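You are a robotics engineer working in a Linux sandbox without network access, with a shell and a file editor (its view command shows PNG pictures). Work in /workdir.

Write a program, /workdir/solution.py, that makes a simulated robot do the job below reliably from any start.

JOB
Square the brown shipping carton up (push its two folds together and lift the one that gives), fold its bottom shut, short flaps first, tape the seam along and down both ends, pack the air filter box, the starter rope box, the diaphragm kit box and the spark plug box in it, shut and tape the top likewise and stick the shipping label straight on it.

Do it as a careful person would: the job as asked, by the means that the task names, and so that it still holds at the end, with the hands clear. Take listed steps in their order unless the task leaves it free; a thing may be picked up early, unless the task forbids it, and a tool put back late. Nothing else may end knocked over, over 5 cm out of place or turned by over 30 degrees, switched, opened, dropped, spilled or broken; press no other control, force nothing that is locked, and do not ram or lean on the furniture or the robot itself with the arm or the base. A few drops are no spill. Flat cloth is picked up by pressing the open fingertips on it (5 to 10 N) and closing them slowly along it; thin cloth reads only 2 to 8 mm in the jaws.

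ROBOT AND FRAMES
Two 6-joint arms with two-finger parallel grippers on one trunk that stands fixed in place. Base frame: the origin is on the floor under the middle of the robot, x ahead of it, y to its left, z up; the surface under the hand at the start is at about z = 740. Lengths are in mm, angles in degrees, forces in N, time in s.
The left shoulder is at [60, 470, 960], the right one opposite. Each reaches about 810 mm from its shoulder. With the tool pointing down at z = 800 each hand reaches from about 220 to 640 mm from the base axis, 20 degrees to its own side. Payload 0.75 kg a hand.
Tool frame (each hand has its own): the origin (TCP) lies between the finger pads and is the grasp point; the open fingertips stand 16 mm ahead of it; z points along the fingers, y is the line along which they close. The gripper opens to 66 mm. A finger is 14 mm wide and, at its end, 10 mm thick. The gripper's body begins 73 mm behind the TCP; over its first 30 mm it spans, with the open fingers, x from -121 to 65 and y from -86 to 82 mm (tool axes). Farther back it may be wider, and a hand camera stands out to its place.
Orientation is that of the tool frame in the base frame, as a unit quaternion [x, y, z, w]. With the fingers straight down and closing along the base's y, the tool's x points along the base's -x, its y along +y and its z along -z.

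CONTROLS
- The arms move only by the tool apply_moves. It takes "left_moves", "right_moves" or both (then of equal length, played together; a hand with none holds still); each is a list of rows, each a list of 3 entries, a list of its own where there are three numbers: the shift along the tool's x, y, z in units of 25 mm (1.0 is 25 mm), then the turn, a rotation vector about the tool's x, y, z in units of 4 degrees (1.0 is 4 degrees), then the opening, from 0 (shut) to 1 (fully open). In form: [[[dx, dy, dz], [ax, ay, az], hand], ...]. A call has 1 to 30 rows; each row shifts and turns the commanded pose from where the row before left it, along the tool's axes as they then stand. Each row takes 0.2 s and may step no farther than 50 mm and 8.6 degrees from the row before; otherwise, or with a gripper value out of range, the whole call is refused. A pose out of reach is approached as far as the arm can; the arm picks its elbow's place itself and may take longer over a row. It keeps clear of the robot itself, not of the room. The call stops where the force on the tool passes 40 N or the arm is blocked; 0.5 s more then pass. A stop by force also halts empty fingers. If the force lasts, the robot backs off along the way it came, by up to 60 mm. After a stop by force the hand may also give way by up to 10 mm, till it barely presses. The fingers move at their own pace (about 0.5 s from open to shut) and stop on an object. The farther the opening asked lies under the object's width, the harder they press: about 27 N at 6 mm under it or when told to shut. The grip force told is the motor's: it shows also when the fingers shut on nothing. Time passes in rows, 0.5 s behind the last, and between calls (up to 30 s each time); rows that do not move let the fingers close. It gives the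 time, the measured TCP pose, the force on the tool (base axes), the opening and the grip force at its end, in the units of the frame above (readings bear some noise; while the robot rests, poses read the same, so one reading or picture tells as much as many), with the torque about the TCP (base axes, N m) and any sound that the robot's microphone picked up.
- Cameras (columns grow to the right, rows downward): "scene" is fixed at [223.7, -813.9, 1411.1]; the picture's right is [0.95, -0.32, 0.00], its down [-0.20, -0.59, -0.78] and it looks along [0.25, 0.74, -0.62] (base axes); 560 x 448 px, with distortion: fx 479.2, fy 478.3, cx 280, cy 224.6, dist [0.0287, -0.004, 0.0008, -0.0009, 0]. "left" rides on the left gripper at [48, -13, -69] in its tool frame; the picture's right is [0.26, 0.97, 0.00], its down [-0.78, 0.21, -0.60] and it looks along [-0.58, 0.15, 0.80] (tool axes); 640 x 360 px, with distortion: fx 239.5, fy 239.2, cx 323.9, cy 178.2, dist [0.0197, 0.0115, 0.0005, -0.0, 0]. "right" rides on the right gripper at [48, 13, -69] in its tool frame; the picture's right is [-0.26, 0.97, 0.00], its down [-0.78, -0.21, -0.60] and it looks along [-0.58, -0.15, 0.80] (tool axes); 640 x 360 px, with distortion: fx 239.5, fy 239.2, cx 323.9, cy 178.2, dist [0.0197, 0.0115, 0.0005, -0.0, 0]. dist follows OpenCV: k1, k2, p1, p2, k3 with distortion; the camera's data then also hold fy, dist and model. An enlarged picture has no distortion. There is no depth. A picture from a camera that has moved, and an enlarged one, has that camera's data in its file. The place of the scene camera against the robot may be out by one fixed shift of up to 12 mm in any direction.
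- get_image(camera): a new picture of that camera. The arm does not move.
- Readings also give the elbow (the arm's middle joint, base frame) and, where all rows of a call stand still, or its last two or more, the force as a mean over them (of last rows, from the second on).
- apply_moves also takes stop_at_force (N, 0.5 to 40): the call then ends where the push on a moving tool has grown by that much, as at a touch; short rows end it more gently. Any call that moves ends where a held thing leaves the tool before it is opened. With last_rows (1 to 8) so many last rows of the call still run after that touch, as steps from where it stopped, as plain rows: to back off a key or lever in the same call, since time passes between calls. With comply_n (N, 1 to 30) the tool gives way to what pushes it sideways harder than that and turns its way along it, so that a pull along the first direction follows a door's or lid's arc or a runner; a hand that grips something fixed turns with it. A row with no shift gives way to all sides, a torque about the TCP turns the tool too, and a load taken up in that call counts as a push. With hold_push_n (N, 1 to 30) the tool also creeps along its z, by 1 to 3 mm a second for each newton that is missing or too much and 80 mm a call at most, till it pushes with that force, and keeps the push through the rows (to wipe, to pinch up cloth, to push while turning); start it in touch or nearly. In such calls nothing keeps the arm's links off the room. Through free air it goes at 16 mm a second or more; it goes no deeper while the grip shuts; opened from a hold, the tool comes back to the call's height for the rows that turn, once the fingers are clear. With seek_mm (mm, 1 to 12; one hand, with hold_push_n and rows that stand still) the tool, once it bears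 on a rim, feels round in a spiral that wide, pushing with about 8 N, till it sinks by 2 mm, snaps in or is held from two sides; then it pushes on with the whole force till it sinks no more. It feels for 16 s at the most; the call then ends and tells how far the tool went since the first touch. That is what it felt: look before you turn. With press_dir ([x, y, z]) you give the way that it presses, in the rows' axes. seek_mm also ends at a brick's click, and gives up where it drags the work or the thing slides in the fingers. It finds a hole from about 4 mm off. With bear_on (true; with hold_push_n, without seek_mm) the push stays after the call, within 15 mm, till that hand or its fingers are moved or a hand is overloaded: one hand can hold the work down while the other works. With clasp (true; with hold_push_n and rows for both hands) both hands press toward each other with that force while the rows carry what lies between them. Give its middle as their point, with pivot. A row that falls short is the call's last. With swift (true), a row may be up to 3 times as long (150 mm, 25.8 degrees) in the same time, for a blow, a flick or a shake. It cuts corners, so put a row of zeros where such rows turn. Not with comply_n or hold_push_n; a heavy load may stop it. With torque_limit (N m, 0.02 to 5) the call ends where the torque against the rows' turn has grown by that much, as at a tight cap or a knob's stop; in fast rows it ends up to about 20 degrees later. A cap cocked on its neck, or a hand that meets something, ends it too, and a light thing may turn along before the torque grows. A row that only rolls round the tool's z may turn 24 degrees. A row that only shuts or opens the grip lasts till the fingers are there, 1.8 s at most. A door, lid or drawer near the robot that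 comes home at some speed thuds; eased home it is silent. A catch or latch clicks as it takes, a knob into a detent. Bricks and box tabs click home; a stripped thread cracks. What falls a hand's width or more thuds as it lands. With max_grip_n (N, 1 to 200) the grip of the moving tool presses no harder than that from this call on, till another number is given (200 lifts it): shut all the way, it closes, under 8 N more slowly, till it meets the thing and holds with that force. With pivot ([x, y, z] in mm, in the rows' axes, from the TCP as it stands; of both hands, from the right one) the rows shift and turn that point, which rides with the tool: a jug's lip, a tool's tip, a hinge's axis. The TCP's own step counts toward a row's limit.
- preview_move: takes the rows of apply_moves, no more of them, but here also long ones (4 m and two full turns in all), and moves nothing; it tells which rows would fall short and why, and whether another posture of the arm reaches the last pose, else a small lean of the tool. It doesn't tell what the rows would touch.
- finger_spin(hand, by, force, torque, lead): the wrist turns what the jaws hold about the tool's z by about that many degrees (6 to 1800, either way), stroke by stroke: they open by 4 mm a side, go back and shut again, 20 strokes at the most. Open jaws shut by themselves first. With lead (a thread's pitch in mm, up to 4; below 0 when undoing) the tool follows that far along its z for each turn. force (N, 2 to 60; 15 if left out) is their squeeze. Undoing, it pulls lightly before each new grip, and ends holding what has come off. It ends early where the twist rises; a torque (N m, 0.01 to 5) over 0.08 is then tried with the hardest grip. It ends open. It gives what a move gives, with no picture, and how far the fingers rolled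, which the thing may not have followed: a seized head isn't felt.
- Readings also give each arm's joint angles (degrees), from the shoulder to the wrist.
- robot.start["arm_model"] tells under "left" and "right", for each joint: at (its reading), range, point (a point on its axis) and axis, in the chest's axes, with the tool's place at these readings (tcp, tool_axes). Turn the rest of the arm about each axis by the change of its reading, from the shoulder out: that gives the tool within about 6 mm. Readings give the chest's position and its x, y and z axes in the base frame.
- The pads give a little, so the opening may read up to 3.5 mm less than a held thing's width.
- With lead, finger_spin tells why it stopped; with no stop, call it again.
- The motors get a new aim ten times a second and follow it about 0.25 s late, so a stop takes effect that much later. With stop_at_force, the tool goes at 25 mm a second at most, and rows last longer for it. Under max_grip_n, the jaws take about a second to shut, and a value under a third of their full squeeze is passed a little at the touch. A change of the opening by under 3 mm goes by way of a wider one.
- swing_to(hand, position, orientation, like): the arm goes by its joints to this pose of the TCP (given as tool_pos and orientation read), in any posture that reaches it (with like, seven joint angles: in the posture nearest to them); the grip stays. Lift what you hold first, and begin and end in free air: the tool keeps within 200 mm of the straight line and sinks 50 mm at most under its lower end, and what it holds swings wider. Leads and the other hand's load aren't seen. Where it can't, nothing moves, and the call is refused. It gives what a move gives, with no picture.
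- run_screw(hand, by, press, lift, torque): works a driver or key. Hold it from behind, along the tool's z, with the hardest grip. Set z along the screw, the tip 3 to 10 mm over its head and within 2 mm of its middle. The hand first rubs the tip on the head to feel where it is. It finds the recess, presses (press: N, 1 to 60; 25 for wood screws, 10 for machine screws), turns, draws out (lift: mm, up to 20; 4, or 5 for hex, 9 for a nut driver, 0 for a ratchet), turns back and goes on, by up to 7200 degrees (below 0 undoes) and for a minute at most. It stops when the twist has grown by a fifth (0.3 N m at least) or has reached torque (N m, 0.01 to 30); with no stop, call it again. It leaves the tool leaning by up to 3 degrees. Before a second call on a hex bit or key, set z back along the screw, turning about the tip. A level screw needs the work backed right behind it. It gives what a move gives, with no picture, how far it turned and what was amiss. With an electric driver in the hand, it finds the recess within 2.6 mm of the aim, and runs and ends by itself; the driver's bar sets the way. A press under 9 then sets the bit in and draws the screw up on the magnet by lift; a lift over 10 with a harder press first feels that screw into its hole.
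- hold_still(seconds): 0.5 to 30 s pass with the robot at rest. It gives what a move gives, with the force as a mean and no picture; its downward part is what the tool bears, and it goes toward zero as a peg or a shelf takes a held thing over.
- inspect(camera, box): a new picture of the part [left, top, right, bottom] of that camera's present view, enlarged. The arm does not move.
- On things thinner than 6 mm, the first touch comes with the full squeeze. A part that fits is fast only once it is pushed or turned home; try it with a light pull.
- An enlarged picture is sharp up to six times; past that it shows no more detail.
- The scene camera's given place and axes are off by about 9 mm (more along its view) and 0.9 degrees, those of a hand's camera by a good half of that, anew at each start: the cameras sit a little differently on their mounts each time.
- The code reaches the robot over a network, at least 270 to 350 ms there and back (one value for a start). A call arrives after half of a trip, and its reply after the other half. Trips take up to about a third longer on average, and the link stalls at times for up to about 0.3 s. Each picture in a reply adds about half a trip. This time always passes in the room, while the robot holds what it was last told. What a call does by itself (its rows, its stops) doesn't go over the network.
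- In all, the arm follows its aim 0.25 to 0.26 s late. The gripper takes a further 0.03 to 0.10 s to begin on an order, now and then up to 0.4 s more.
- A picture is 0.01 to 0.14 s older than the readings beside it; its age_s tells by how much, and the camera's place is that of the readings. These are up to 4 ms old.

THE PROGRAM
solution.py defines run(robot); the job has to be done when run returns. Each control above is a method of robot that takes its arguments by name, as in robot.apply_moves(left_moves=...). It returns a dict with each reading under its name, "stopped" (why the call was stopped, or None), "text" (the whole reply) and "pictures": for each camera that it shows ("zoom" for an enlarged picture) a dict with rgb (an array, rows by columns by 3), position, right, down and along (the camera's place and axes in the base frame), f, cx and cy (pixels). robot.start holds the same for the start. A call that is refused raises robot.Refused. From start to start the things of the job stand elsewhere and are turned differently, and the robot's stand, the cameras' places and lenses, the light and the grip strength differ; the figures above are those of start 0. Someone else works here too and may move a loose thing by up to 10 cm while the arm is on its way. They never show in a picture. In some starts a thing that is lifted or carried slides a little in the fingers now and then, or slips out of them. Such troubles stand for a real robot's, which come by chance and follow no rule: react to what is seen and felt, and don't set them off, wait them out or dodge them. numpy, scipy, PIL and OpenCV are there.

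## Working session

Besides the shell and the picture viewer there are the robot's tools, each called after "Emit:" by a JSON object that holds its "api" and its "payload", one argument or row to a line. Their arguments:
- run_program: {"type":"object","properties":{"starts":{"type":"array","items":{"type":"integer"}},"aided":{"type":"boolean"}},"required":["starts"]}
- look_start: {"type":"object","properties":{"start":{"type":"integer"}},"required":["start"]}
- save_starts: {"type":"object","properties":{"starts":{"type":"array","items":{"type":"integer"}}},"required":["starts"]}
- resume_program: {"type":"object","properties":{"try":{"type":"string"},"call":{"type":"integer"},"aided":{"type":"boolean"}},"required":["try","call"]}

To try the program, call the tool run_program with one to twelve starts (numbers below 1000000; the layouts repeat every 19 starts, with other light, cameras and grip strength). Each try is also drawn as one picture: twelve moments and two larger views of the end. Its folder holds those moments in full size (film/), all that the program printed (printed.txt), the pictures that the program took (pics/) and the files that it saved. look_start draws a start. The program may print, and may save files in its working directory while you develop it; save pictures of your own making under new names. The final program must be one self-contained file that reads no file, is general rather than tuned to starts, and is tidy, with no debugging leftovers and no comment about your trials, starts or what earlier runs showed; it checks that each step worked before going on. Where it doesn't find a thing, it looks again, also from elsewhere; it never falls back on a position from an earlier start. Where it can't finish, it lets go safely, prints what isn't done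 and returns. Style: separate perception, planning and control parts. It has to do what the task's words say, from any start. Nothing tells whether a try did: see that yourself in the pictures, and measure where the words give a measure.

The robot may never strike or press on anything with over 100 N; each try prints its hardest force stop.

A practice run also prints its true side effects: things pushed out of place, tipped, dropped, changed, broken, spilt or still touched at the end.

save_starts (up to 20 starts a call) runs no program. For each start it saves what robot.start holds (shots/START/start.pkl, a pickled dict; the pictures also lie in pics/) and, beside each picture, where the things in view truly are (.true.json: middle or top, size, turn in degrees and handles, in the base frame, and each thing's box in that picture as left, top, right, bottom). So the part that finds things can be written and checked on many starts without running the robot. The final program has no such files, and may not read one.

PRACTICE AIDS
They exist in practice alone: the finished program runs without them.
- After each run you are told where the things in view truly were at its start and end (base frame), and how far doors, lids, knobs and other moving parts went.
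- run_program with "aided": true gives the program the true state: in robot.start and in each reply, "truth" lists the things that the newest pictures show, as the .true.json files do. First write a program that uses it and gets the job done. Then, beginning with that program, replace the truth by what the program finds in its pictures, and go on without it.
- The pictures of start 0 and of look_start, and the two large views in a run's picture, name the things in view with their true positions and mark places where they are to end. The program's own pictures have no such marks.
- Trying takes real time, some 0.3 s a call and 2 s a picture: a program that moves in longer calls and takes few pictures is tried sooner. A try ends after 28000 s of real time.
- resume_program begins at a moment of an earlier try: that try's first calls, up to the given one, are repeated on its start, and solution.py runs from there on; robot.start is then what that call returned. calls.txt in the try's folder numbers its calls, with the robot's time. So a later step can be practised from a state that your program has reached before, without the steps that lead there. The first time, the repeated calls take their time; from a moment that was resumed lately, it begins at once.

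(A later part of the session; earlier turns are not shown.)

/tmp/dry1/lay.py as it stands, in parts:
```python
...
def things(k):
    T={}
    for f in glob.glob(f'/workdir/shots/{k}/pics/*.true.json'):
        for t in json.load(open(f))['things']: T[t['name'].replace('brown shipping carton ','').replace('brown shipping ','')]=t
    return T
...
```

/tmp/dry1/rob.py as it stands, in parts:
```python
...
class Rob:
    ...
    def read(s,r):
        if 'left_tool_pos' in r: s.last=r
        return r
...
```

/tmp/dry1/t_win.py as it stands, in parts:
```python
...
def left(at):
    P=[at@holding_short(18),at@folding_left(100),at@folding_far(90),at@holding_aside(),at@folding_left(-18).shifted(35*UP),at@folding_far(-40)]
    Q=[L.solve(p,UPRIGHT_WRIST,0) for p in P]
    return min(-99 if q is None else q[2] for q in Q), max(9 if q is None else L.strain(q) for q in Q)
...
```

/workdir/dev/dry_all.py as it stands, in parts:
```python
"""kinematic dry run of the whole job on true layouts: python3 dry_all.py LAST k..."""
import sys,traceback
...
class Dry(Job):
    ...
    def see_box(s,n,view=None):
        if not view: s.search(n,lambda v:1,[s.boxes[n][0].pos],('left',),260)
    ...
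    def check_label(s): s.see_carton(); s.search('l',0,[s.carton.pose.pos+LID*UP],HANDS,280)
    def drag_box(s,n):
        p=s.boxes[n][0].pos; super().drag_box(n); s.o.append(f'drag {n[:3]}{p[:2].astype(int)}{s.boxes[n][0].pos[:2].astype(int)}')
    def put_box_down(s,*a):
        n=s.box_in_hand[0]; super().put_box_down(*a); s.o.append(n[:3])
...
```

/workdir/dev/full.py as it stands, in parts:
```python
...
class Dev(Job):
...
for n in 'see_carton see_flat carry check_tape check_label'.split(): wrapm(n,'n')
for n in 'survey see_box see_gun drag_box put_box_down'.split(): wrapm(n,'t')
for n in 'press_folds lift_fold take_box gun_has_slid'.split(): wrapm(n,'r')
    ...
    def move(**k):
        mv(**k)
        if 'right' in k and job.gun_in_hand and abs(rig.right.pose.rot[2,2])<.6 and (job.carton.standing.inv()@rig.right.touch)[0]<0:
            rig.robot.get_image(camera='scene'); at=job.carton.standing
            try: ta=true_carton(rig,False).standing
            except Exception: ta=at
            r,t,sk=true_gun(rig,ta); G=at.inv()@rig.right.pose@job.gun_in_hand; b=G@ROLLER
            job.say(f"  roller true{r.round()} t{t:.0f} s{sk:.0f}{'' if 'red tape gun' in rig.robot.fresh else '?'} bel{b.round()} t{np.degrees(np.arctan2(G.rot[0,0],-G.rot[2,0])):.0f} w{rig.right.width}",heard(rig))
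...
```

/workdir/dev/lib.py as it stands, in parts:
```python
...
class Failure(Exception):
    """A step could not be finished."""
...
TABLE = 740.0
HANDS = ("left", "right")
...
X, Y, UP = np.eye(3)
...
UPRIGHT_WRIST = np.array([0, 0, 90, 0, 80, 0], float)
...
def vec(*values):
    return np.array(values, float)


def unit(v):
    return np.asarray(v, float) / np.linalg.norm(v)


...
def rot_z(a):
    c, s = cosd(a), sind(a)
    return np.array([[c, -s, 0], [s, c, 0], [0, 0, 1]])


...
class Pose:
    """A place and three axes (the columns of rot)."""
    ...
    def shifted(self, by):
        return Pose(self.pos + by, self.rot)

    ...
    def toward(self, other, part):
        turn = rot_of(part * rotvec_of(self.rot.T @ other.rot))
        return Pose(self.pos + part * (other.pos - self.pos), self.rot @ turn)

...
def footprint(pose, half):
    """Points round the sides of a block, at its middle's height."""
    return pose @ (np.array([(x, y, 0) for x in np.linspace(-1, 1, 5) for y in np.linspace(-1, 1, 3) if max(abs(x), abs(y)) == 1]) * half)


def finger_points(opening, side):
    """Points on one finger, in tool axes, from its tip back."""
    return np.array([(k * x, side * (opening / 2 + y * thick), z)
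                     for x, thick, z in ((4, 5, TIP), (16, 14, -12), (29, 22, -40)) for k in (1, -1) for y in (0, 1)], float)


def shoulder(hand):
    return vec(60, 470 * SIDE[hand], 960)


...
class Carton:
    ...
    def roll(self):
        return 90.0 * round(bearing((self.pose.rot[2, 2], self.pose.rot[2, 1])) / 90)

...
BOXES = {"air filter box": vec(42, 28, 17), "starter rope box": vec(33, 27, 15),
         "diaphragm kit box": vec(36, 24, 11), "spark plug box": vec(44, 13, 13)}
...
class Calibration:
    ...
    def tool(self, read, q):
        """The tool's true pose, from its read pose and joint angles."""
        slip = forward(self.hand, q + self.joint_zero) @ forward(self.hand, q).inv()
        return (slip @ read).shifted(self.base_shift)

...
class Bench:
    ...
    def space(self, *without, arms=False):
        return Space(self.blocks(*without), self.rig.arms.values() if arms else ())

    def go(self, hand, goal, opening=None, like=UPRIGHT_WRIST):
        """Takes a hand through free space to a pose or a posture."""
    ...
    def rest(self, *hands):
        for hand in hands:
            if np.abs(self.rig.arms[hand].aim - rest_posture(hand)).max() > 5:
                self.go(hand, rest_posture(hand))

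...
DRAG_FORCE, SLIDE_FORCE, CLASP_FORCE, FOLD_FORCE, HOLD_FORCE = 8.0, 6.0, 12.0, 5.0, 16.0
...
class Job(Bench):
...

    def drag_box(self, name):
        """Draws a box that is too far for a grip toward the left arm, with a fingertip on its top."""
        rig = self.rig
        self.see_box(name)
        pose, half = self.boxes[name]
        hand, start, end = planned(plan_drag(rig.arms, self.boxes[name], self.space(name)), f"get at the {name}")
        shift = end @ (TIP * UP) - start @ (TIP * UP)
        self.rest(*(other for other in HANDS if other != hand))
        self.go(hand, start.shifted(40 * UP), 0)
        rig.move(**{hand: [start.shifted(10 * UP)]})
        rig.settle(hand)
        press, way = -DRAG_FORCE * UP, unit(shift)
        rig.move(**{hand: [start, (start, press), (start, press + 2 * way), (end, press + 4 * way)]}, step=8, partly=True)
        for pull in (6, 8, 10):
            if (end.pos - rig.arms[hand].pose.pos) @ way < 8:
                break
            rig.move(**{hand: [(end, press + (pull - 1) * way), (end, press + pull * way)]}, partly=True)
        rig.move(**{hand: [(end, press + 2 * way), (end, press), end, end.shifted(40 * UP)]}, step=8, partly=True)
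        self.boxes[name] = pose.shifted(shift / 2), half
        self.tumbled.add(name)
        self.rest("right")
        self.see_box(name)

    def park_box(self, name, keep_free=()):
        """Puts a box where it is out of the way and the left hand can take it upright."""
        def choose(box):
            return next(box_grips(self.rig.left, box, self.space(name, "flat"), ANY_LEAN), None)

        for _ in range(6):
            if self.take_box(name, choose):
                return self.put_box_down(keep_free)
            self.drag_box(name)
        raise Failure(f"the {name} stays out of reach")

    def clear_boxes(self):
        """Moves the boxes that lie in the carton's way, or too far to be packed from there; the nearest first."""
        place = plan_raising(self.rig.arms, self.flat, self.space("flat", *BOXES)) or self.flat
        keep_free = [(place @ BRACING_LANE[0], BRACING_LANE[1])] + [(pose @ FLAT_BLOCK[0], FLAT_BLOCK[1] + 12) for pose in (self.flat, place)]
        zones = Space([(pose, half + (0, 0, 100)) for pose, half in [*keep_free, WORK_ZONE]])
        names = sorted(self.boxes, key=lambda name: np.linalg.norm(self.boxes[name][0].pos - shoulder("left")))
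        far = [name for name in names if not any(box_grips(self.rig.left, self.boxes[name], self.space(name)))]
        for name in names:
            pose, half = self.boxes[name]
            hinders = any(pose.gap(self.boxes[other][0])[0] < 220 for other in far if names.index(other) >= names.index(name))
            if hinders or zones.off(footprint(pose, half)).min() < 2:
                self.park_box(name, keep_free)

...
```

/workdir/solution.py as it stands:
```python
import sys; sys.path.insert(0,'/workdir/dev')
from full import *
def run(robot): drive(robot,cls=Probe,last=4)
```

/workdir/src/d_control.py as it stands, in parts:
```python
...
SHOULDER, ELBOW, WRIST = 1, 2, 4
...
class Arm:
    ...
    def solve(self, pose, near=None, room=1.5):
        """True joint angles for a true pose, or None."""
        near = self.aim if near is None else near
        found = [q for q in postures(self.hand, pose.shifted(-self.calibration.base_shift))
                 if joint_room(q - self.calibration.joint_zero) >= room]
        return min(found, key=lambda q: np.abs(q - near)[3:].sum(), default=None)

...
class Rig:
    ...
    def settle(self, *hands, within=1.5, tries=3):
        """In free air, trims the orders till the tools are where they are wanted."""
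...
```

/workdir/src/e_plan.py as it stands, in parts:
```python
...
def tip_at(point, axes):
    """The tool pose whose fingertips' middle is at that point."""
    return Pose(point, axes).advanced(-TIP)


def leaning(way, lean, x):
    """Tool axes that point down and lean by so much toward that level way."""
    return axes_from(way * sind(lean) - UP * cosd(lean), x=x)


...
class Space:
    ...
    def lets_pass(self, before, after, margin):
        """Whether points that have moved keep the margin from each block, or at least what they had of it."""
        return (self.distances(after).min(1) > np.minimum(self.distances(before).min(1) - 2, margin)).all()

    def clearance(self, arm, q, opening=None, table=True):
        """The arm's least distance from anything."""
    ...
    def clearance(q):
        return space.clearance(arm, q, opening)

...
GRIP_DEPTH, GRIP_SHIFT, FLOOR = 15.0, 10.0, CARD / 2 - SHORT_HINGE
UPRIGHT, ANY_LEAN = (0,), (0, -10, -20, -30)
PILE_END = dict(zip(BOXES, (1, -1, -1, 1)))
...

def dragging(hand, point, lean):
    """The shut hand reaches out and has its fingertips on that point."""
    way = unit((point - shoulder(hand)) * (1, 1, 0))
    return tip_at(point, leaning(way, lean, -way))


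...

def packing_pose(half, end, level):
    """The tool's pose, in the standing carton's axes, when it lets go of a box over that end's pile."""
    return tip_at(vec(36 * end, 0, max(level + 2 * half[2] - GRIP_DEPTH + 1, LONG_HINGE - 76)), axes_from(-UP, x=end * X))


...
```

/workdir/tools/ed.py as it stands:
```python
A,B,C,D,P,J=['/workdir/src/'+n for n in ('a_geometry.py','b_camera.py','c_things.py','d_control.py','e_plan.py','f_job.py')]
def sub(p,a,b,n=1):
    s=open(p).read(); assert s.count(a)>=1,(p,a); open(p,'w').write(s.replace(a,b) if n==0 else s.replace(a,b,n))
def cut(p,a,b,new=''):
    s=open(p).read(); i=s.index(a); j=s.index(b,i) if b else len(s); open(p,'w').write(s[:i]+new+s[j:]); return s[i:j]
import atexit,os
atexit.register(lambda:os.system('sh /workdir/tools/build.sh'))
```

```bash
cd /workdir; cat dev/h.py; cat runs/071_start57/notes.txt | cut -c1-220 | tail -45
```

```text
"""development harness"""
import pickle,os,sys,time,glob
import numpy as np
np.set_printoptions(precision=1,suppress=True,linewidth=200)
import lib
from lib import *
DRY=False
class Counted:
    def __init__(s,robot,n=0):
        s._r=robot; s.heard=[]; s.n=n; s.start=robot.start; s.Refused=robot.Refused; s.truth={}; s._t(robot.start); s.log=open('log.txt','a')
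    def _t(s,r):
        for t in r.get('truth',[]) or []: s.truth[t['name'].replace('brown shipping carton ','').replace('brown shipping ','')]=t
        s.fresh={t['name'].replace('brown shipping carton ','').replace('brown shipping ','') for t in r.get('truth',[]) or []}
    def __getattr__(s,k):
        f=getattr(s._r,k)
        def g(**kw):
            s.n+=1
            try: r=f(**kw)
            except s.Refused as e:
                s.log.write(f"#{s.n} {k} REFUSED {e} {str(kw)[:300]}\n"); s.log.flush(); print('REFUSED',s.n,k,str(e)[:200]); raise
            s._t(r)
            if 'left_tool_pos' in r:
                o={a:b for a,b in kw.items() if not a.endswith('_moves')}
                s.log.write(f"#{s.n} {k} {o} rows={[len(kw[a]) for a in kw if a.endswith('_moves')]} t={r['t']} L{r['left_tool_pos']} F{r['left_contact_force']} w{r['left_width']} R{r['right_tool_pos']} F{r['right_contact_force']} w{r['right_width']} stop={r['stopped']} q{[round(a) for h in HANDS for a in np.delete(r[h+'_joint angles'],2)]} g{r['left_finger_force']},{r['right_finger_force']}\n")
                extra=[l for l in r['text'].split('\n') if not l.startswith(('left_','right_','chest','t:','truth')) and l.strip() and 'joints allow' not in l]
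                if any('out of reach' in l for l in extra): print('SHORT',s.n,[l for l in extra if 'out of reach' in l][0][-110:])
                s.heard+=[f'{s.n}:'+l[7:] for l in extra if l.startswith('heard')]
                if extra: s.log.write('   '+' | '.join(extra)[:600]+'\n')
            else: s.log.write(f"#{s.n} {k} {kw}\n")
            s.log.flush()
            return r
        return g
def checkpoint(rig,name,**state):
    rig.wait(0.5); rb=rig.robot; rig.robot=None; rep=rig.reply; rig.reply=None
    pickle.dump(dict(rig=rig,n=rb.n,t=rep['t'],state=state,truth=rb.truth),open(f'ck_{name}.pkl','wb')); rig.robot=rb; rig.reply=rep
    print('CK',name,os.path.basename(os.getcwd()),'call',rb.n,'t',rep['t'])
def begin(robot,name='*'):
    """fresh rig, or that of the checkpoint that matches the resumed moment"""
    if robot.start['t']<0.01: return Rig(Counted(robot)),None
    st=os.path.basename(os.getcwd()).split('_')[1]
    for f in sorted(glob.glob(f'/workdir/runs/*_{st}*/ck_{name}.pkl'),reverse=True):
        d=pickle.load(open(f,'rb'))
        if abs(d['t']-robot.start['t'])<40 and all(np.abs(d['rig'].arms[h].read.pos-robot.start[h+'_tool_pos']).max()<4.0 for h in HANDS):
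            rig=d['rig']
            for a in rig.arms.values():
                for k,v in vars(Arm(a.hand,robot.start)).items(): a.__dict__.setdefault(k,v)
                if a.push is None: a.push=np.zeros(3)
            rig.sounds=[]
            rig.robot=Counted(robot,d['n']); rig.robot.truth={**d['truth'],**rig.robot.truth}; rig.take(robot.start); print('resumed',f[14:]); return rig,d['state']
    raise SystemExit(f"no checkpoint at t={robot.start['t']}")
def keep(name,view,rig=None):
    sm=view.smooth; view.smooth=None; view.__dict__.pop("masks",None)
    if rig: view.truth={k:rig.robot.truth[k] for k in rig.robot.fresh}
    pickle.dump(view,open(name+'.view','wb')); view.smooth=sm; return view
def load(f):
    v=pickle.load(open(f,'rb')); v.smooth=cv2.GaussianBlur(v.rgb.astype(np.float32),(0,0),0.6); return v
def show(rig,tag='',hs=HANDS):
    for h in hs:
        a=rig.arms[h]; print(f"{tag} t={rig.reply['t']} {h[0]} p{a.pose.pos} d{a.pose.pos-a.goal.pos} r{rotvec_of(a.pose.rot@a.goal.rot.T)} F{a.force} w{a.width}",rig.reply['stopped'] or '')
def angles(rig):
    T=rig.robot.truth; o=[]
    for k in ('right wall','left wall','back wall'):
        if k in rig.robot.fresh: o.append(f"{k[0]}W={T[k]['now']:.0f}")
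    for e in ('bottom','top'):
        o.append(e[0].upper()+'['+' '.join(f"{s[0]}{T[f'{s} {e} flap']['now']:.0f}" for s in ('left','right','front','back') if f'{s} {e} flap' in rig.robot.fresh)+']')
    c=T.get('carton')
    if c: o.append(f"c{[int(v) for v in c['centre']]} y{c['yaw']:.0f} t{c['tilt']}"+('' if 'carton' in rig.robot.fresh else '?'))
    return ' '.join(o)
def zoom(rig,hand,v,p,half=53):
    c=v.project(p); c=np.clip(c,(half,half*9/16),(640-half,360-half*9/16)); return rig.look(hand,[c[0]-half,c[1]-half*9/16,c[0]+half,c[1]+half*9/16])
def gun_truth(rig):
    g=rig.robot.truth['red tape gun']; return g
def true_carton(rig,look=True):
    """carton from truth: any walls in view"""
    if look: rig.look('scene')
    T=rig.robot.truth; fr=rig.robot.fresh; pts=[]
    names={'front':'carton','left':'left wall','right':'right wall','back':'back wall'}
    th=[(180-T[n]['now'] if w=='back' else T[n]['now']) for w,n in names.items() if n in fr and w!='front']
    flaps={(w,e):T[f'{w} {en} flap']['now'] for w in WALLS for e,en in((BOTTOM,'bottom'),(TOP,'top')) if f'{w} {en} flap' in T}
    c=Carton(Pose(),np.mean(th) if th else 90,flaps); Pn=c.panels()
    for w,n in names.items():
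        if n in fr: pts.append((Pn[w][0].pos,T[n]['centre']))
        for e,en in((BOTTOM,'bottom'),(TOP,'top')):
            n=f'{w} {en} flap'
            if n in fr: pts+= [(Pn[w,e][0].pos,T[n]['centre']),(c.flap(w,e).pos,T[n]['pivot'])]
    A,B=np.array(pts,float).transpose(1,0,2); R=Rotation.align_vectors(B-B.mean(0),A-A.mean(0))[0].as_matrix()
    c.pose=Pose(B.mean(0)-R@A.mean(0),R); c.rms=np.abs(c.pose@A-B).max(); return c
def tell(c):
    R=c.pose.rot; return f"K{c.pose.pos.round().astype(int)} y{c.pose.yaw:.0f} Z{np.round(R[:2,2]*57.3).astype(int)} c{c.corner:.0f} "+' '.join(f"{'BT'[e>0]}[{' '.join(f'{c.flaps[w,e]:.0f}' for w in WALLS)}]" for e in(BOTTOM,TOP))
def heard(rig):
    h,rig.robot.heard=rig.robot.heard,[]; return ' '.join(h)
def cal14():
    d=pickle.load(open('/workdir/runs/056_start14/ck_lspot.pkl','rb')); C={h:d['rig'].arms[h].calibration for h in HANDS}; V={}
    for f in glob.glob('/workdir/runs/008_start14/*.view'):
        v=load(f); v.pose=C[v.hand].camera(v.told,v.read,v.joints); V[os.path.basename(f)[:-5]]=v
    return V
def dots(im,v,pts,col=(255,255,0),s=1):
    for p in v.project(np.reshape(pts,(-1,3))):
        if np.abs(p).max()<3000: cv2.circle(im,tuple(((p+.5)*s).astype(int).tolist()),1,col,-1)
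def edges_of(pose,half,n=12):
    c=corners(np.asarray(half,float)); return pose@np.concatenate([np.linspace(c[i],c[i^k],n) for i in range(8) for k in(1,2,4) if i<i^k])
def sheet(ims,cols,size=None):
    if size: ims=[cv2.resize(i,size,interpolation=cv2.INTER_AREA) for i in ims]
    ims=list(ims)+[ims[0]*0]*(-len(ims)%cols); cv2.imwrite('/workdir/v/a.png',cv2.vconcat([cv2.hconcat(ims[k:k+cols]) for k in range(0,len(ims),cols)]))
[85 t189 c24] put_box_down  air[625 -78]-33(-4,0,1) dia[551 182]16(-3,3,-1) spa[310 290]0(-6,0,0) sta[410 310]90(-6,3,1) gun -5,1,1 label -7,-1,4
[90 t196 c24] see_box dia  air[625 -78]-33(-4,0,1) dia[548 180]17(-6,1,0) spa[310 290]0(-6,0,0) sta[410 310]90(-6,3,1) gun -5,1,1 label -7,-1,4
[94 t203 c24] take_box dia  True
[102 t215 c24] put_box_down  air[625 -78]-33(-4,0,1) spa[310 290]0(-6,0,0) sta[410 310]90(-6,3,1) dia[500 300]0(-8,2,1) gun -5,1,1 label -7,-1,4
[102 t215 c24] take_box air  False
[104 t218 c25] see_box air air[624 -75]-35(-5,3,-1) spa[310 290]0(-6,0,0) sta[410 310]90(-6,3,1) dia[500 300]0(-8,2,1) gun -5,1,1 label -7,-1,4
[115 t254 c28] see_box air air[481  96]-16(-4,3,1) spa[310 290]0(-6,0,0) sta[410 310]90(-6,3,1) dia[500 300]0(-8,2,1) gun -5,1,1 label -7,-1,4
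[115 t254 c28] drag_box air air[481  96]-16(-4,3,1) spa[310 290]0(-6,0,0) sta[410 310]90(-6,3,1) dia[500 300]0(-8,2,1) gun -5,1,1 label -7,-1,4
[119 t260 c29] see_box air  air[480  96]-16(-5,3,1) spa[310 290]0(-6,0,0) sta[410 310]90(-6,3,1) dia[500 300]0(-8,2,1) gun -5,1,1 label -7,-1,4
[123 t267 c29] take_box air  True
[131 t281 c30] put_box_down  spa[310 290]0(-6,0,0) sta[410 310]90(-6,3,1) dia[500 300]0(-8,2,1) air[600 290]90(-6,1,1) gun -5,1,1 label -7,-1,4
[132 t282 c30] CK s3 call 132
[132 t282 c30] == 3 squaring the carton up
[134 t285 c30] see_flat  flat [ 392. -119.] -68 c 2 err [-3.  1.] -0.0 
[140 t302 c31] slide_flat  flat [ 396. -104.] -75 c 2 err [-8.  1.] 0.3 
[142 t305 c31] see_flat  flat [ 396. -104.] -75 c 2 err [-3.  1.] 0.1 
[149 t318 c32] press_folds     385.5851160921307
[150 t321 c32] press_folds     371.2349546348615
[151 t324 c32] press_folds     364.2302460288626
[151 t324 c32] lift_fold 26 16 True
[152 t326 c32] press_folds     337.28659347847105
[153 t331 c32] press_folds     187.70529321345424
[154 t332 c32] press_folds   185.33986061899418
[155 t333 c32] press_folds   187.6276590847303
[156 t334 c32] press_folds   190.02972638654163
[157 t337 c33] press_folds     233.92164334026663
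[162 t352 c34] see_carton  true K[ 400 -120  818] y-77 Z[56 13] c86 B[0 -0 0 0] T[0 -0 0 0] err [-2.  2. -0.] 0.3 
[163 t355 c34] CK s4 call 163
[163 t355 c34] == 4 shutting and taping the bottom
[167 t358 c36] see_carton  true K[ 400 -120  818] y-77 Z[56 13] c86 B[0 -0 0 0] T[0 -0 0 0] err [-2.  2. -0.] 0.4 
[190 t421 c62] see_carton  true K[432 -14 866] y-48 Z[0 0] c64 B[0 -0 0 0] T[0 -0 0 0] err [-13.  -6.   1.] -6.5 
[190 t421 c62] carry 412.0 -28.0 -62.0 180 true K[432 -14 866] y-48 Z[0 0] c64 B[0 -0 0 0] T[0 -0 0 0] err [-13.  -6.   1.] -6.5 
[200 t462 c63] shut_short_flaps  true K[429 -33 866] y-40 Z[0 0] c40 B[29 13 -22 -23] T[0 -0 -1 -8] err [-9. 13.  1.] -14.0 
[205 t487 c63] FAIL in shut_long_flaps the left hand cannot reach along its way to [398.  10. 933.]
[212 t504 c64] recover  true K[505 121 866] y-50 Z[0 0] c83 B[17 13 -14 -42] T[-1 1 1 -2] err [ -86. -141.    1.] -3.8 
[216 t511 c80] see_carton  true K[505 121 866] y-50 Z[0 0] c83 B[17 13 -14 -42] T[-1 1 1 -2] err [-2.  2.  1.] -0.2 
[244 t602 c129] see_carton  true K[413 -30 866] y-60 Z[0 0] c87 B[17 13 -14 -42] T[-1 1 1 0] err [-2.  2.  1.] 0.3 
[244 t602 c129] carry 412.0 -28.0 -62.0 180 true K[413 -30 866] y-60 Z[0 0] c87 B[17 13 -14 -42] T[-1 1 1 0] err [-2.  2.  1.] 0.3 
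[251 t648 c129] shut_long_flaps  true K[450   3 870] y-50 Z[ 2 -2] c82 B[18 13 -14 -42] T[-1 1 8 0] err [-39. -31.  -3.] -10.3 
[257 t665 c142] FAIL in see_carton the carton was not found
[263 t684 c143] recover  true K[446   2 866] y-53 Z[0 0] c84 B[17 13 -14 -42] T[-1 1 1 1] err [-35. -31.   1.] -7.2 
[271 t706 c170] see_carton  true K[446   2 866] y-53 Z[0 0] c84 B[17 13 -14 -42] T[-1 1 1 1] err [-2.  2.  1.] 0.2 
[278 t748 c173] shut_long_flaps  true K[414  43 888] y-57 Z[  9 -11] c96 B[78 9 -22 -42] T[-1 1 -2 1] err [ 30. -38. -21.] 4.7 
[284 t766 c188] FAIL in see_carton the carton was not found
[290 t786 c188] recover  true K[430  36 866] y-54 Z[0 0] c86 B[35 -10 -20 -42] T[-1 1 -0 1] err [ 14. -31.   1.] 0.9 
```

```bash
cd /workdir/dev; cat lay.py; python3 - <<'E'
from h import *
from lay import things
for k in range(19):
    T=things(k); c=T.get('carton',dict(centre=[0,0],yaw=0)); l=T['shipping label']
    o=[]
    for n in BOXES:
        p=np.array(T[n]['centre'],float); r=np.linalg.norm((p-shoulder('left'))[:2]); rr=np.linalg.norm((p-shoulder('right'))[:2])
        if r>600: o.append(f"{n[:3]}({p[0]:.0f},{p[1]:.0f},y{T[n]['yaw']:.0f}) L{r:.0f} R{rr:.0f}")
    print(k,'flat',np.round(c['centre'][:2]),round(c['yaw']),'lab',np.round(l['centre'][:2]),round(l['yaw']),*o)
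E
grep -n "drag\|see_box\|FAIL" ../runs/071_start47/notes.txt | cut -c1-200
```

```text
import json,glob,cv2,numpy as np
from lib import *
def things(k):
    T={}
    for f in glob.glob(f'/workdir/shots/{k}/pics/*.true.json'):
        for t in json.load(open(f))['things']: T[t['name'].replace('brown shipping carton ','').replace('brown shipping ','')]=t
    return T
if __name__=='__main__':
    S=0.33; W,H=int(1150*S),int(800*S); im=np.full((H*5,W*4,3),255,np.uint8)
    for k in range(19):
        T=things(k); o=np.array([(k%4)*W,(k//4)*H])
        def px(p): p=np.atleast_2d(p); return (np.c_[(520-p[:,1]),(900-p[:,0])]*S+o).astype(np.int32)
        def rect(P,x0,x1,y0,y1,c,fill=True):
            q=px(P@np.array([(x0,y0,0),(x1,y0,0),(x1,y1,0),(x0,y1,0)])); (cv2.fillPoly(im,[q],c) if fill else cv2.polylines(im,[q],True,c))
        for x in range(200,900,100): cv2.line(im,tuple(px((x,520))[0]),tuple(px((x,-620))[0]),(225,225,225) if x!=400 else (160,160,160))
        for y in range(-600,600,100): cv2.line(im,tuple(px((150,y))[0]),tuple(px((850,y))[0]),(225,225,225) if y else (160,160,160))
        for n,c in (('carton',(120,170,210)),('air filter box',(200,90,30)),('starter rope box',(40,140,40)),('diaphragm kit box',(40,40,200)),('spark plug box',(0,200,230)),('shipping label',(90,90,90)),('red tape gun',(0,90,255)),('carton leaflet',(200,0,200))):
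            if n not in T: continue
            t=T[n]; P=on_table(*t['centre'][:2],t['yaw']); s=t['size']
            if n=='carton': rect(P,-110,260,-127,127,c); rect(P,-110,110,-51,51,(0,0,0),False)
            elif n=='shipping label': rect(P,-60,60,-33,85,c); rect(P,-38,38,-57,57,(200,200,200))
            else: rect(P,-s[0]/2,s[0]/2,-s[1]/2,s[1]/2,c,n not in('red tape gun','carton leaflet'))
        cv2.putText(im,str(k),tuple(o+(5,20)),0,.6,(0,0,0),2)
        print(k,{n[:6]:[int(v) for v in T[n]['centre'][:2]]+[int(T[n]['yaw'])] for n in ('carton','shipping label','red tape gun','carton leaflet') if n in T})
    cv2.imwrite('/workdir/v/a.png',im)
0 flat [ 392. -119.] -68 lab [ 681. -361.] -113 air(629,-78,y-34) L790 R691
1 flat [422.  65.] -83 lab [ 636. -152.] -104 sta(638,90,y-119) L692 R805
2 flat [403. -22.] -111 lab [ 604. -196.] -105 dia(619,77,y90) L683 R782
3 flat [317. -72.] -107 lab [ 515. -258.] -99 dia(494,47,y-125) L606 R675
4 flat [405. -45.] -90 lab [ 605. -270.] -90 sta(595,-95,y134) L778 R653 spa(634,227,y100) L623 R903
5 flat [456.  62.] -103 lab [ 677. -168.] -98 dia(629,203,y103) L629 R881
6 flat [405. -45.] -90 lab [ 605. -270.] -90 dia(604,-34,y-61) L742 R697
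7 flat [342. -30.] -81 lab [ 704. -245.] -88 sta(545,-1,y-74) L676 R675
8 flat [397.  66.] -101 lab [ 599. -103.] -100 spa(590,161,y-87) L613 R824
9 flat [443.   7.] -95 lab [ 698. -257.] -82 sta(639,-85,y177) L802 R695 spa(650,86,y-91) L704 R811
10 flat [0 0] 0 lab [ 659. -174.] -88
11 flat [455. 105.] -90 lab [ 655. -120.] -90 dia(668,229,y139) L654 R926
12 flat [433.  41.] -75 lab [ 652. -165.] -97 spa(628,107,y-39) L674 R810
13 flat [455.  55.] -90 lab [ 655. -170.] -90 dia(670,168,y-117) L681 R883
14 flat [405.  55.] -90 lab [ 605. -170.] -90 dia(615,103,y-94) L665 R798
15 flat [405.  55.] -90 lab [ 605. -170.] -90 sta(584,65,y-19) L662 R749 dia(620,243,y-47) L604 R907
16 flat [426. -78.] -102 lab [ 669. -263.] -91 sta(609,53,y-149) L689 R758
17 flat [ 421. -128.] -74 lab [ 640. -308.] -83 dia(569,110,y-71) L623 R772 spa(610,-111,y-47) L800 R657
18 flat [451.  21.] -99 lab [ 663. -138.] -91 sta(669,200,y125) L666 R905
8:[57 t153 c26] see_box air  air[363 311]65(-1,-0,0) sta[640 -84]-3(1,1,-0) dia[416 197]-9(-1,0,-1) spa[651  87]89(1,1,0) gun 2,2,1 label 2,-1,0
11:[73 t178 c27] see_box dia  sta[640 -84]-3(1,1,-0) dia[416 198]-8(-1,1,-0) spa[651  87]89(1,1,0) air[300 320]90(1,-2,0) gun 2,2,1 label 2,-1,0
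15:[86 t203 c28] see_box spa sta[640 -84]-3(1,1,-0) spa[650  87]89(0,1,0) air[300 320]90(1,-2,0) dia[390 320]90(0,0,0) gun 2,2,1 label 2,-1,0
16:[98 t230 c31] see_box spa sta[640 -84]-3(1,1,-0) spa[534 283]100(-0,2,-0) air[300 320]90(1,-2,0) dia[390 320]90(0,0,0) gun 2,2,1 label 2,-1,0
17:[98 t230 c31] drag_box spa sta[640 -84]-3(1,1,-0) spa[534 283]100(-0,2,-0) air[300 320]90(1,-2,0) dia[390 320]90(0,0,0) gun 2,2,1 label 2,-1,0
18:[102 t238 c32] see_box spa  sta[640 -84]-3(1,1,-0) spa[534 282]100(0,1,0) air[300 320]90(1,-2,0) dia[390 320]90(0,0,0) gun 2,2,1 label 2,-1,0
22:[115 t264 c34] see_box sta sta[640 -84]-3(1,1,-0) air[300 320]90(1,-2,0) dia[390 320]90(0,0,0) spa[310 410]0(-1,0,0) gun 2,2,1 label 2,-1,0
23:[124 t296 c36] see_box sta sta[645 -23]18(1,1,0) air[300 320]90(1,-2,0) dia[390 320]90(0,0,0) spa[310 410]0(-1,0,0) gun 2,2,1 label 2,-1,0
24:[124 t296 c36] drag_box sta sta[645 -23]18(1,1,0) air[300 320]90(1,-2,0) dia[390 320]90(0,0,0) spa[310 410]0(-1,0,0) gun 2,2,1 label 2,-1,0
26:[126 t299 c37] see_box sta sta[645 -23]18(1,1,0) air[300 320]90(1,-2,0) dia[390 320]90(0,0,0) spa[310 410]0(-1,0,0) gun 2,2,1 label 2,-1,0
27:[137 t332 c39] see_box sta sta[646 -17]23(1,2,1) air[300 320]90(1,-2,0) dia[390 320]90(0,0,0) spa[310 410]0(-1,0,0) gun 2,2,1 label 2,-1,0
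28:[137 t332 c39] drag_box sta sta[646 -17]23(1,2,1) air[300 320]90(1,-2,0) dia[390 320]90(0,0,0) spa[310 410]0(-1,0,0) gun 2,2,1 label 2,-1,0
30:[139 t335 c40] see_box sta sta[646 -17]23(1,2,1) air[300 320]90(1,-2,0) dia[390 320]90(0,0,0) spa[310 410]0(-1,0,0) gun 2,2,1 label 2,-1,0
31:[150 t368 c42] see_box sta sta[657 -31]35(1,2,1) air[300 320]90(1,-2,0) dia[390 320]90(0,0,0) spa[310 410]0(-1,0,0) gun 2,2,1 label 2,-1,0
32:[150 t368 c42] drag_box sta sta[657 -31]35(1,2,1) air[300 320]90(1,-2,0) dia[390 320]90(0,0,0) spa[310 410]0(-1,0,0) gun 2,2,1 label 2,-1,0
34:[152 t373 c43] see_box sta sta[658 -31]34(2,2,0) air[300 320]90(1,-2,0) dia[390 320]90(0,0,0) spa[310 410]0(-1,0,0) gun 2,2,1 label 2,-1,0
35:[163 t404 c45] see_box sta sta[660 -40]39(1,1,1) air[300 320]90(1,-2,0) dia[390 320]90(0,0,0) spa[310 410]0(-1,0,0) gun 2,2,1 label 2,-1,0
36:[163 t404 c45] drag_box sta sta[660 -40]39(1,1,1) air[300 320]90(1,-2,0) dia[390 320]90(0,0,0) spa[310 410]0(-1,0,0) gun 2,2,1 label 2,-1,0
38:[165 t407 c46] see_box sta sta[660 -40]39(1,1,1) air[300 320]90(1,-2,0) dia[390 320]90(0,0,0) spa[310 410]0(-1,0,0) gun 2,2,1 label 2,-1,0
39:[175 t438 c48] see_box sta sta[671 -49]-26(13,-26,84) air[300 320]90(1,-2,0) dia[390 320]90(0,0,0) spa[310 410]0(-1,0,0) gun 2,2,1 label 2,-1,0
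40:[175 t438 c48] drag_box sta sta[671 -49]-26(13,-26,84) air[300 320]90(1,-2,0) dia[390 320]90(0,0,0) spa[310 410]0(-1,0,0) gun 2,2,1 label 2,-1,0
42:[177 t442 c49] see_box sta sta[660 -23]-111(2,0,-1) air[300 320]90(1,-2,0) dia[390 320]90(0,0,0) spa[310 410]0(-1,0,0) gun 2,2,1 label 2,-1,0
43:[186 t474 c51] see_box sta sta[665 -20]-108(1,1,0) air[300 320]90(1,-2,0) dia[390 320]90(0,0,0) spa[310 410]0(-1,0,0) gun 2,2,1 label 2,-1,0
44:[186 t474 c51] drag_box sta sta[665 -20]-108(1,1,0) air[300 320]90(1,-2,0) dia[390 320]90(0,0,0) spa[310 410]0(-1,0,0) gun 2,2,1 label 2,-1,0
47:[192 t492 c55] see_box sta sta[665 -20]-108(1,1,-0) air[300 320]90(1,-2,0) dia[390 320]90(0,0,0) spa[310 410]0(-1,0,0) gun 2,2,1 label 2,-1,0
48:[192 t492 c55] FAIL in drag_box there is no way to get at the starter rope box
51:[198 t513 c59] see_box sta sta[666 -20]-108(2,1,0) air[300 320]90(1,-2,0) dia[390 320]90(0,0,0) spa[310 410]0(-1,0,0) gun 2,2,1 label 2,-1,0
52:[198 t513 c59] FAIL in drag_box there is no way to get at the starter rope box
```

```bash
cd /workdir; grep -n -A8 "^def finger_points\|^def footprint\|^def on_table\|^def line(" src/*.py | cut -d- -f3- | cut -c1-170; sed -n '/^class Mock/,/^run,name/p' dev/dry.py; cat tools/lg.py
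```

```text
src/a_geometry.py:128:def on_table(x, y, yaw=0.0, z=TABLE):
    return Pose((x, y, z), rot_z(yaw))


def corners(half):
    return np.array(list(itertools.product((-1, 1), repeat=3))) * half


def off_block(points, pose, half):

src/a_geometry.py:142:def footprint(pose, half):
    """Points round the sides of a block, at its middle's height."""
    return pose @ (np.array([(x, y, 0) for x in np.linspace(-1, 1, 5) for y in np.linspace(-1, 1, 3) if max(abs(x), abs(y)) == 1]) * half)


src/a_geometry.py:147:def finger_points(opening, side):
    """Points on one finger, in tool axes, from its tip back."""
    return np.array([(k * x, side * (opening / 2 + y * thick), z)
                     for x, thick, z in ((4, 5, TIP), (16, 14, -12), (29, 22, -40)) for k in (1, -1) for y in (0, 1)], float)


def shoulder(hand):
    return vec(60, 470 * SIDE[hand], 960)


src/a_geometry.py:216:def line(start, *goals, step=30.0, turn=6.0):
    """Poses along straight lines through the goals, in steps of at most that length and turn."""
    path = []
    for goal in goals:
        distance, angle = start.gap(goal)
        count = max(1, int(np.ceil(max(distance / step, angle / turn) - 1e-6)))
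        path += [start.toward(goal, k / count) for k in range(1, count + 1)]
        start = goal
    return path
class Mock:
    class Refused(Exception): pass
    def __init__(s,rig,t,truth):
        s.cmd={k:rig.arms[k].ordered for k in HANDS}; s.q={k:rig.arms[k].joints for k in HANDS}; s.w={k:rig.arms[k].width for k in HANDS}; s.t=t
        s.pic=pickle.load(open('/workdir/shots/14/start.pkl','rb'))['pictures']; s.truth=list(truth.values()); s.start=s.reply()
        for k in HANDS: s.start[k+'_tool_pos']=rig.arms[k].read.pos.tolist()
    def reply(s):
        r=dict(t=round(s.t,1),stopped=None,text='',truth=s.truth)
        for k in HANDS:
            q=inverse(k,s.cmd[k],s.q[k],-1); assert q is not None,(k,s.cmd[k].pos); s.q[k]=q
            elbow,wrist,tool=arm_points(k,q)
            q=q-SAG*sum(joint_torques(k,q,p,w*UP)*(np.arange(6)<c) for p,w,c in((elbow,.8,2),(wrist,1,3),(tool.pos,.7,6))); p=forward(k,q)
            r.update({k+'_tool_pos':p.pos.round(1).tolist(),k+'_orientation':Rotation.from_matrix(p.rot).as_quat(),k+'_joint angles':np.insert(q,2,0),k+'_contact_force':[0,0,0],k+'_moment':[0,0,0],k+'_width':s.w[k],k+'_finger_force':0})
        return r
    def apply_moves(s,**kw):
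        for k in HANDS:
            for d,a,g in kw.get(k+'_moves',[]): s.cmd[k]=s.cmd[k]@Pose(np.array(d)*25,rot_of(np.array(a)*4)); s.w[k]=g*66; s.reply()
        s.t+=.8+.2*max(len(kw.get(k+'_moves',[])) for k in HANDS); return s.reply()
    def swing_to(s,hand,position,orientation,like): s.cmd[hand]=Pose(position,Rotation.from_quat(orientation).as_matrix()); s.q[hand]=np.delete(like,2); s.t+=1.5; return s.reply()
    def hold_still(s,seconds): s.t+=seconds; return s.reply()
    def preview_move(s,**kw): return dict(text='')
    def get_image(s,camera): return dict(pictures={camera:s.pic[camera]},truth=s.truth)
    def inspect(s,camera,box): return s.get_image(camera)
run,name=sys.argv[1:3]; d=pickle.load(open(f'/workdir/runs/{run}/ck_{name}.pkl','rb'))
import re,sys
d,a,b=sys.argv[1],int(sys.argv[2]),int(sys.argv[3]); hands=sys.argv[4] if len(sys.argv)>4 else 'LR'
L=open(f'/workdir/runs/{d}/log.txt').read().splitlines()
for i,l in enumerate(L):
    m=re.match(r'#(\d+) (\w+) .*?rows=(\[.*?\]) t=(\S+) L(\[.*?\]) F(\[.*?\]) w(\S+) R(\[.*?\]) F(\[.*?\]) w(\S+) stop=(.*) q\[(.*?)\]',l)
    if m and a<=int(m.group(1))<=b:
        f=lambda s:' '.join(f'{v:.0f}' for v in eval(s)); q=m.group(12).split(', ')
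        h=re.search(r'heard: ([a-z, ]*)',L[i+1]) if i+1<len(L) and L[i+1].startswith('  ') else None
        o=f"{m.group(1)} {'' if m.group(2)=='apply_moves' else m.group(2)}{eval(m.group(3))[:1]}"
        if 'L' in hands: o+=f" L({f(m.group(5))}) F({f(m.group(6))}) w{m.group(7)} q({' '.join(q[:6])})"
        if 'R' in hands: o+=f" R({f(m.group(8))}) F({f(m.group(9))}) w{m.group(10)} q({' '.join(q[6:])})"
        print(o,'' if m.group(11)=='None' else '!'+m.group(11)[11:58],'<'+h.group(1)+'>' if h else '')
```

```bash
cd /workdir/dev; cat > t_p.py <<'E'
from h import *
from scipy.spatial import ConvexHull
def paddle(lean,h,tipz,turn):
    # push along +y, outward is +x
    way=rot_z(turn)@X; T=tip_at(vec(0,0,tipz),leaning(way,lean,-way))
    P=T@np.concatenate([finger_points(0,s) for s in(1,-1)]); pts=[p for p in P if p[2]<=h]
    for a in P:
        for b in P:
            if a[2]<h<b[2]: pts.append(a+(b-a)*(h-a[2])/(b[2]-a[2]))
    pts=np.array(pts)[:,:2]; return pts[ConvexHull(pts).vertices]
def sim(poly,half,c,yaw,L,mu=.6):
    c=np.array(c,float); rho=.77*np.hypot(*half[:2])/np.sqrt(2)*1.0; n=len(poly)
    E=np.roll(poly,-1,0)-poly; N=np.c_[E[:,1],-E[:,0]]; N/=np.linalg.norm(N,axis=1)[:,None]
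    for s in np.arange(0,L,1.):
        Q=poly+(0,s)
        for it in range(6):
            R=rot_z(yaw)[:2,:2]; loc=(Q-c)@R; pen=half[:2]-np.abs(loc); best=(0,None,None)
            for i in range(n):
                k=pen[i].argmin()
                if pen[i,k]>best[0]: best=(pen[i,k],Q[i],-np.sign(loc[i,k])*R[:,k])
            for p in c+(np.array([(1,1),(1,-1),(-1,1),(-1,-1)])*half[:2])@R.T:
                d=-((p-Q)*N).sum(1); k=d.argmin()
                if d[k]>best[0]: best=(d[k],p,N[k])
            if best[0]<.02: break
            d,p,nn=best; r=p-c; rp=np.array([-r[1],r[0]]); M=np.eye(2)+np.outer(rp,rp)/rho**2; t=np.array([-nn[1],nn[0]])
            f=np.linalg.solve(M,(0,1))
            if f@nn<=0 or abs(f@t)>mu*(f@nn): f=nn+mu*np.sign(f@t)*t
            f=f*d/max(nn@M@f,1e-3); c=c+f; yaw+=np.degrees(rp@f/rho**2)
    return c
rng=np.random.default_rng(0)
for lean,tipz,turn in((45,10,0),(45,10,13),(35,10,10),(45,10,-15)):
  print(lean,tipz,turn,paddle(lean,30,tipz,turn).round().tolist())
  for beyond in (8,16,24,32):
    o=[]
    for k in range(24):
        half=list(BOXES.values())[k%4]; yaw=rng.uniform(0,180); sup=np.abs(rot_z(yaw)[1,:2])@half[:2]
        c0=vec(-beyond+rng.uniform(-4,4),sup+26); c=sim(paddle(lean,2*half[2],tipz+rng.uniform(-3,3),turn),half,c0,yaw,115,rng.uniform(.3,1)); o.append(c-c0)
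    o=np.array(o); print('  ',beyond,'side',np.percentile(o[:,0],(0,20,50,80,100)).round(),'ahead',np.percentile(o[:,1],(0,20,50,100)).round())
E
python3 t_p.py
```

```text
45 10 0 [[-60.0, 22.0], [-60.0, -22.0], [-59.0, -22.0], [-20.0, -14.0], [-4.0, -10.0], [3.0, -5.0], [3.0, 5.0], [-4.0, 10.0], [-20.0, 14.0], [-59.0, 22.0]]
   8 side [-8. -2.  9. 28. 33.] ahead [ 57.  78.  90. 100.]
   16 side [-21.  -9.   4.  21.  33.] ahead [ 65.  86.  93. 100.]
   24 side [-18.  -5.   3.  11.  34.] ahead [ 75.  90.  93. 103.]
   32 side [-20.  -4.   3.  18.  28.] ahead [ 80.  89.  96. 106.]
45 10 13 [[-64.0, 8.0], [-54.0, -35.0], [-53.0, -35.0], [-16.0, -18.0], [-2.0, -11.0], [4.0, -4.0], [2.0, 6.0], [-6.0, 9.0], [-22.0, 9.0], [-63.0, 8.0]]
   8 side [-17.  -5.   1.  15.  29.] ahead [69. 77. 88. 97.]
   16 side [-20. -13.  -2.  11.  25.] ahead [72. 82. 90. 95.]
   24 side [-31. -11.  -2.   5.  25.] ahead [65. 82. 88. 97.]
   32 side [-30. -12.  -2.   6.  28.] ahead [65. 77. 87. 97.]
35 10 10 [[-43.0, 10.0], [-37.0, -24.0], [-36.0, -24.0], [-18.0, -17.0], [1.0, -10.0], [2.0, -10.0], [4.0, -4.0], [2.0, 5.0], [-2.0, 10.0], [-2.0, 10.0], [-22.0, 10.0], [-42.0, 10.0]]
   8 side [-22.  -9.   2.  20.  31.] ahead [ 64.  82.  89. 100.]
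   16 side [-25. -13.  -5.  11.  29.] ahead [67. 83. 90. 96.]
   24 side [-29.  -8.   2.  10.  20.] ahead [65. 81. 93. 97.]
   32 side [-30. -18.  -4.   6.  23.] ahead [73. 79. 88. 99.]
45 10 -15 [[-52.0, 37.0], [-64.0, -6.0], [-63.0, -6.0], [-23.0, -8.0], [-7.0, -9.0], [1.0, -6.0], [4.0, 4.0], [-1.0, 11.0], [-15.0, 19.0], [-51.0, 37.0]]
   8 side [-12.   3.  14.  35.  39.] ahead [ 67.  73.  88. 104.]
   16 side [-14.   1.  17.  24.  40.] ahead [ 59.  82.  92. 107.]
   24 side [-11.   1.   8.  21.  33.] ahead [ 82.  96. 103. 111.]
   32 side [-22.  -1.  17.  29.  37.] ahead [ 53.  90. 102. 113.]
```

```bash
cd /workdir; cp -r src dev/src_bak_6; PYTHONPATH=tools python3 - <<'E'
from ed import *
cut(P,'def dragging(hand, point, lean):','def packing_pose','''def off_left_shoulder(point):
    return np.linalg.norm((point - shoulder("left"))[:2])


def dragging(box, way, shift, lean):
    """The shut left hand reaches out and presses behind the middle of the box's top, so that the box does not tip."""
    pose, half = box
    behind = min(1.1 * half[2], *((half[:2] - 9) / (np.abs(way @ pose.rot[:, :2]) + 1e-6)))
    point = pose.pos + half[2] * UP + (shift - behind) * way
    out = unit((point - shoulder("left")) * (1, 1, 0))
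    return tip_at(point, leaning(out, lean, -out))


def shoving(box, way, shift, lean):
    """The shut right hand reaches out and has the side of its fingers behind the box."""
    pose, half = box
    behind, out = np.abs(way @ pose.rot) @ half + (0 if shift else 20) + 6, rot_z(-77) @ way
    return tip_at(vec(*pose.pos[:2], TABLE + 10) + (shift - behind) * way + 18 * rot_z(-90) @ way, leaning(out, max(lean, 40), -out))


def plan_stroke(arm, touching, box, space, longest):
    """The first and last pose with which a hand, touching a far box so, best brings it toward the left arm, and its shift; or None."""
    pose, half = box
    rim, found = footprint(Pose((*pose.pos[:2], TABLE + 4), pose.rot), half), []

    def reaches(tool):
        stations = [arm.solve(tool.shifted(height * UP), UPRIGHT_WRIST, 3) for height in (0, 40)]
        return all(q is not None and q[ELBOW] > 34 and q[WRIST] > 10 and space.clearance(arm, q, 0) > 3 for q in stations)

    def tool_for(way, shift):
        return next(filter(reaches, (touching(box, way, shift, lean) for lean in (25, 33, 40, 45, 49, 53))), None)

    def remoteness(shift):
        return max(off_left_shoulder(pose.pos + shift), 520) + 0.15 * np.linalg.norm(shift)

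    for way in (rot_z(turn) @ X for turn in range(70, 211, 5)):
        start = tool_for(way, 0)
        for length in range(15, longest + 1, 15) if start else ():
            end = (pose.pos + length * way)[1] < 330 and space.lets_pass(rim, rim + length * way, 8) and tool_for(way, length)
            if not end or not reaches(start.toward(end, 0.5)):
                break
            found.append((start, end, length * way))
    best = min(found, key=lambda stroke: remoteness(stroke[2]), default=None)
    return best if best and remoteness(best[2]) < remoteness(np.zeros(3)) - 10 else None


''')
cut(J,'    def drag_box(self, name):','    def park_box','''    def reach_out(self, hand, start):
        self.rest(*(other for other in HANDS if other != hand))
        self.go(hand, start.shifted(45 * UP), 0)
        self.rig.move(**{hand: [start.shifted(10 * UP)]})
        self.rig.settle(hand)

    def drag_box(self, start, end, way):
        """The left hand draws a box along with a fingertip on its top."""
        rig, press = self.rig, -DRAG_FORCE * UP
        self.reach_out("left", start)
        rig.move(left=[start, (start, press), (start, press + 2 * way), (end, press + 4 * way)], step=8, partly=True)
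        for pull in (6, 8, 10):
            if (end.pos - rig.left.pose.pos) @ way < 8:
                break
            rig.move(left=[(end, press + (pull - 1) * way), (end, press + pull * way)], partly=True)
        rig.move(left=[(end, press + 2 * way), (end, press), end, end.shifted(40 * UP)], step=8, partly=True)

    def shove_box(self, start, end, way):
        """The right hand shoves a box along with the side of its fingers."""
        self.reach_out("right", start)
        self.rig.move(right=[start, end, end.shifted(-12 * way), end.shifted(45 * UP - 12 * way)], step=7, partly=True)
        self.rest("right")

    def fetch_box(self, name):
        """Gets a box that is too far for a grip nearer to the left arm, if need be with the flat carton giving way."""
        self.see_box(name)
        pose, half = box = self.boxes[name]
        means = [(self.rig.left, dragging, 240, self.drag_box), (self.rig.right, shoving, 135, self.shove_box)]
        for without, (arm, touching, longest, stroke) in itertools.product(((), ("flat",)), means[::1 if off_left_shoulder(pose.pos) < DRAG_REACH else -1]):
            plan = plan_stroke(arm, touching, box, self.space(name, *without), longest)
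            if plan:
                self.boxes[name] = pose.shifted(plan[2] / 2), half
                self.tumbled.add(name)
                try:
                    stroke(*plan[:2], unit(plan[2]))
                finally:
                    pass
                return self.see_box(name)
        raise Failure(f"there is no way to get at the {name}")

''')
sub(J,'''                self.boxes[name] = pose.shifted(plan[2] / 2), half
                self.tumbled.add(name)
                try:
                    stroke(*plan[:2], unit(plan[2]))
                finally:
                    pass
''','''                stroke(*plan[:2], unit(plan[2]))
                self.boxes[name] = pose.shifted(plan[2] / 2), half
                self.tumbled.add(name)
''')
sub(J,'''        means = [(self.rig.left, dragging, 240, self.drag_box), (self.rig.right, shoving, 135, self.shove_box)]
        for without, (arm, touching, longest, stroke) in itertools.product(((), ("flat",)), means[::1 if off_left_shoulder(pose.pos) < DRAG_REACH else -1]):
''','''        means = [(self.rig.left, dragging, 240, self.drag_box), (self.rig.right, shoving, 135, self.shove_box)]
        if off_left_shoulder(pose.pos) > DRAG_REACH:
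            means.reverse()
        for without, (arm, touching, longest, stroke) in itertools.product(((), ("flat",)), means):
''')
sub(J,'''            self.drag_box(name)
        raise''','''            self.fetch_box(name)
        raise''')
sub(P,'UPRIGHT, ANY_LEAN = (0,), (0, -10, -20, -30)','UPRIGHT, ANY_LEAN, DRAG_REACH = (0,), (0, -10, -20, -30), 712')
sub(J,'key=lambda name: np.linalg.norm(self.boxes[name][0].pos - shoulder("left")))','key=lambda name: off_left_shoulder(self.boxes[name][0].pos))')
E
cd dev; sed -i 's/def drag_box(s,n):/def fetch_box(s,n):/; s/super().drag_box(n); s.o.append(f.drag /super().fetch_box(n); s.o.append(f'"'"'{s.how} /; s/(.box.,.drag_box.)/("box","drag_box"),("box","shove_box"),("box","reach_out")/' dry_all.py
python3 - <<'E'
s=open('dry_all.py').read()
s=s.replace("    def put_box_down(s,*a):","""    def drag_box(s,a,b,w): super().drag_box(a,b,w); s.how='drag'; s.mv=(a,b,w)
    def shove_box(s,a,b,w): super().shove_box(a,b,w); s.how='shove'; s.mv=(a,b,w)
    def put_box_down(s,*a):""",1)
s=s.replace("super().fetch_box(n); s.o","super().fetch_box(n); P,H=s.boxes[n]; s.boxes[n]=(P.shifted(P.pos-p),H); s.o")
open('dry_all.py','w').write(s)
s=open('full.py').read().replace('drag_box put_box_down','fetch_box put_box_down'); open('full.py','w').write(s)
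E
(python3 dry_all.py 2 0 4 6 & python3 dry_all.py 2 9 17 1; wait) 2>&1 | cut -c1-400
```

```text
0 t273 c11 spa sta dia shove air[629 -78][613  10] drag air[613  10][492 182] air reach_out/board/r=4 shove_box/board/r=4
9 t331 c11 air dia drag spa[650  86][529 258] spa shove sta[639 -85][619 -12] drag sta[619 -12][660 100] drag sta[660 100][522 238] sta reach_out/feeder/r=2 shove_box/feeder/r=7
17 t263 c8 air sta dia shove spa[ 610 -111][599   8] drag spa[599   8][474 157] spa reach_out/feeder/r=2 shove_box/feeder/r=7
4 t292 c9 dia air drag spa[634 227][543 279] spa shove sta[595 -95][595  10] drag sta[595  10][532 241] sta reach_out/feeder/r=2 shove_box/feeder/r=7
1 t228 c7 air spa drag sta[638  90][555 266] sta
6 t264 c7 air spa sta shove dia[604 -34][578  20] drag dia[578  20][559 244] dia reach_out/feeder/r=14 shove_box/feeder/r=8
```

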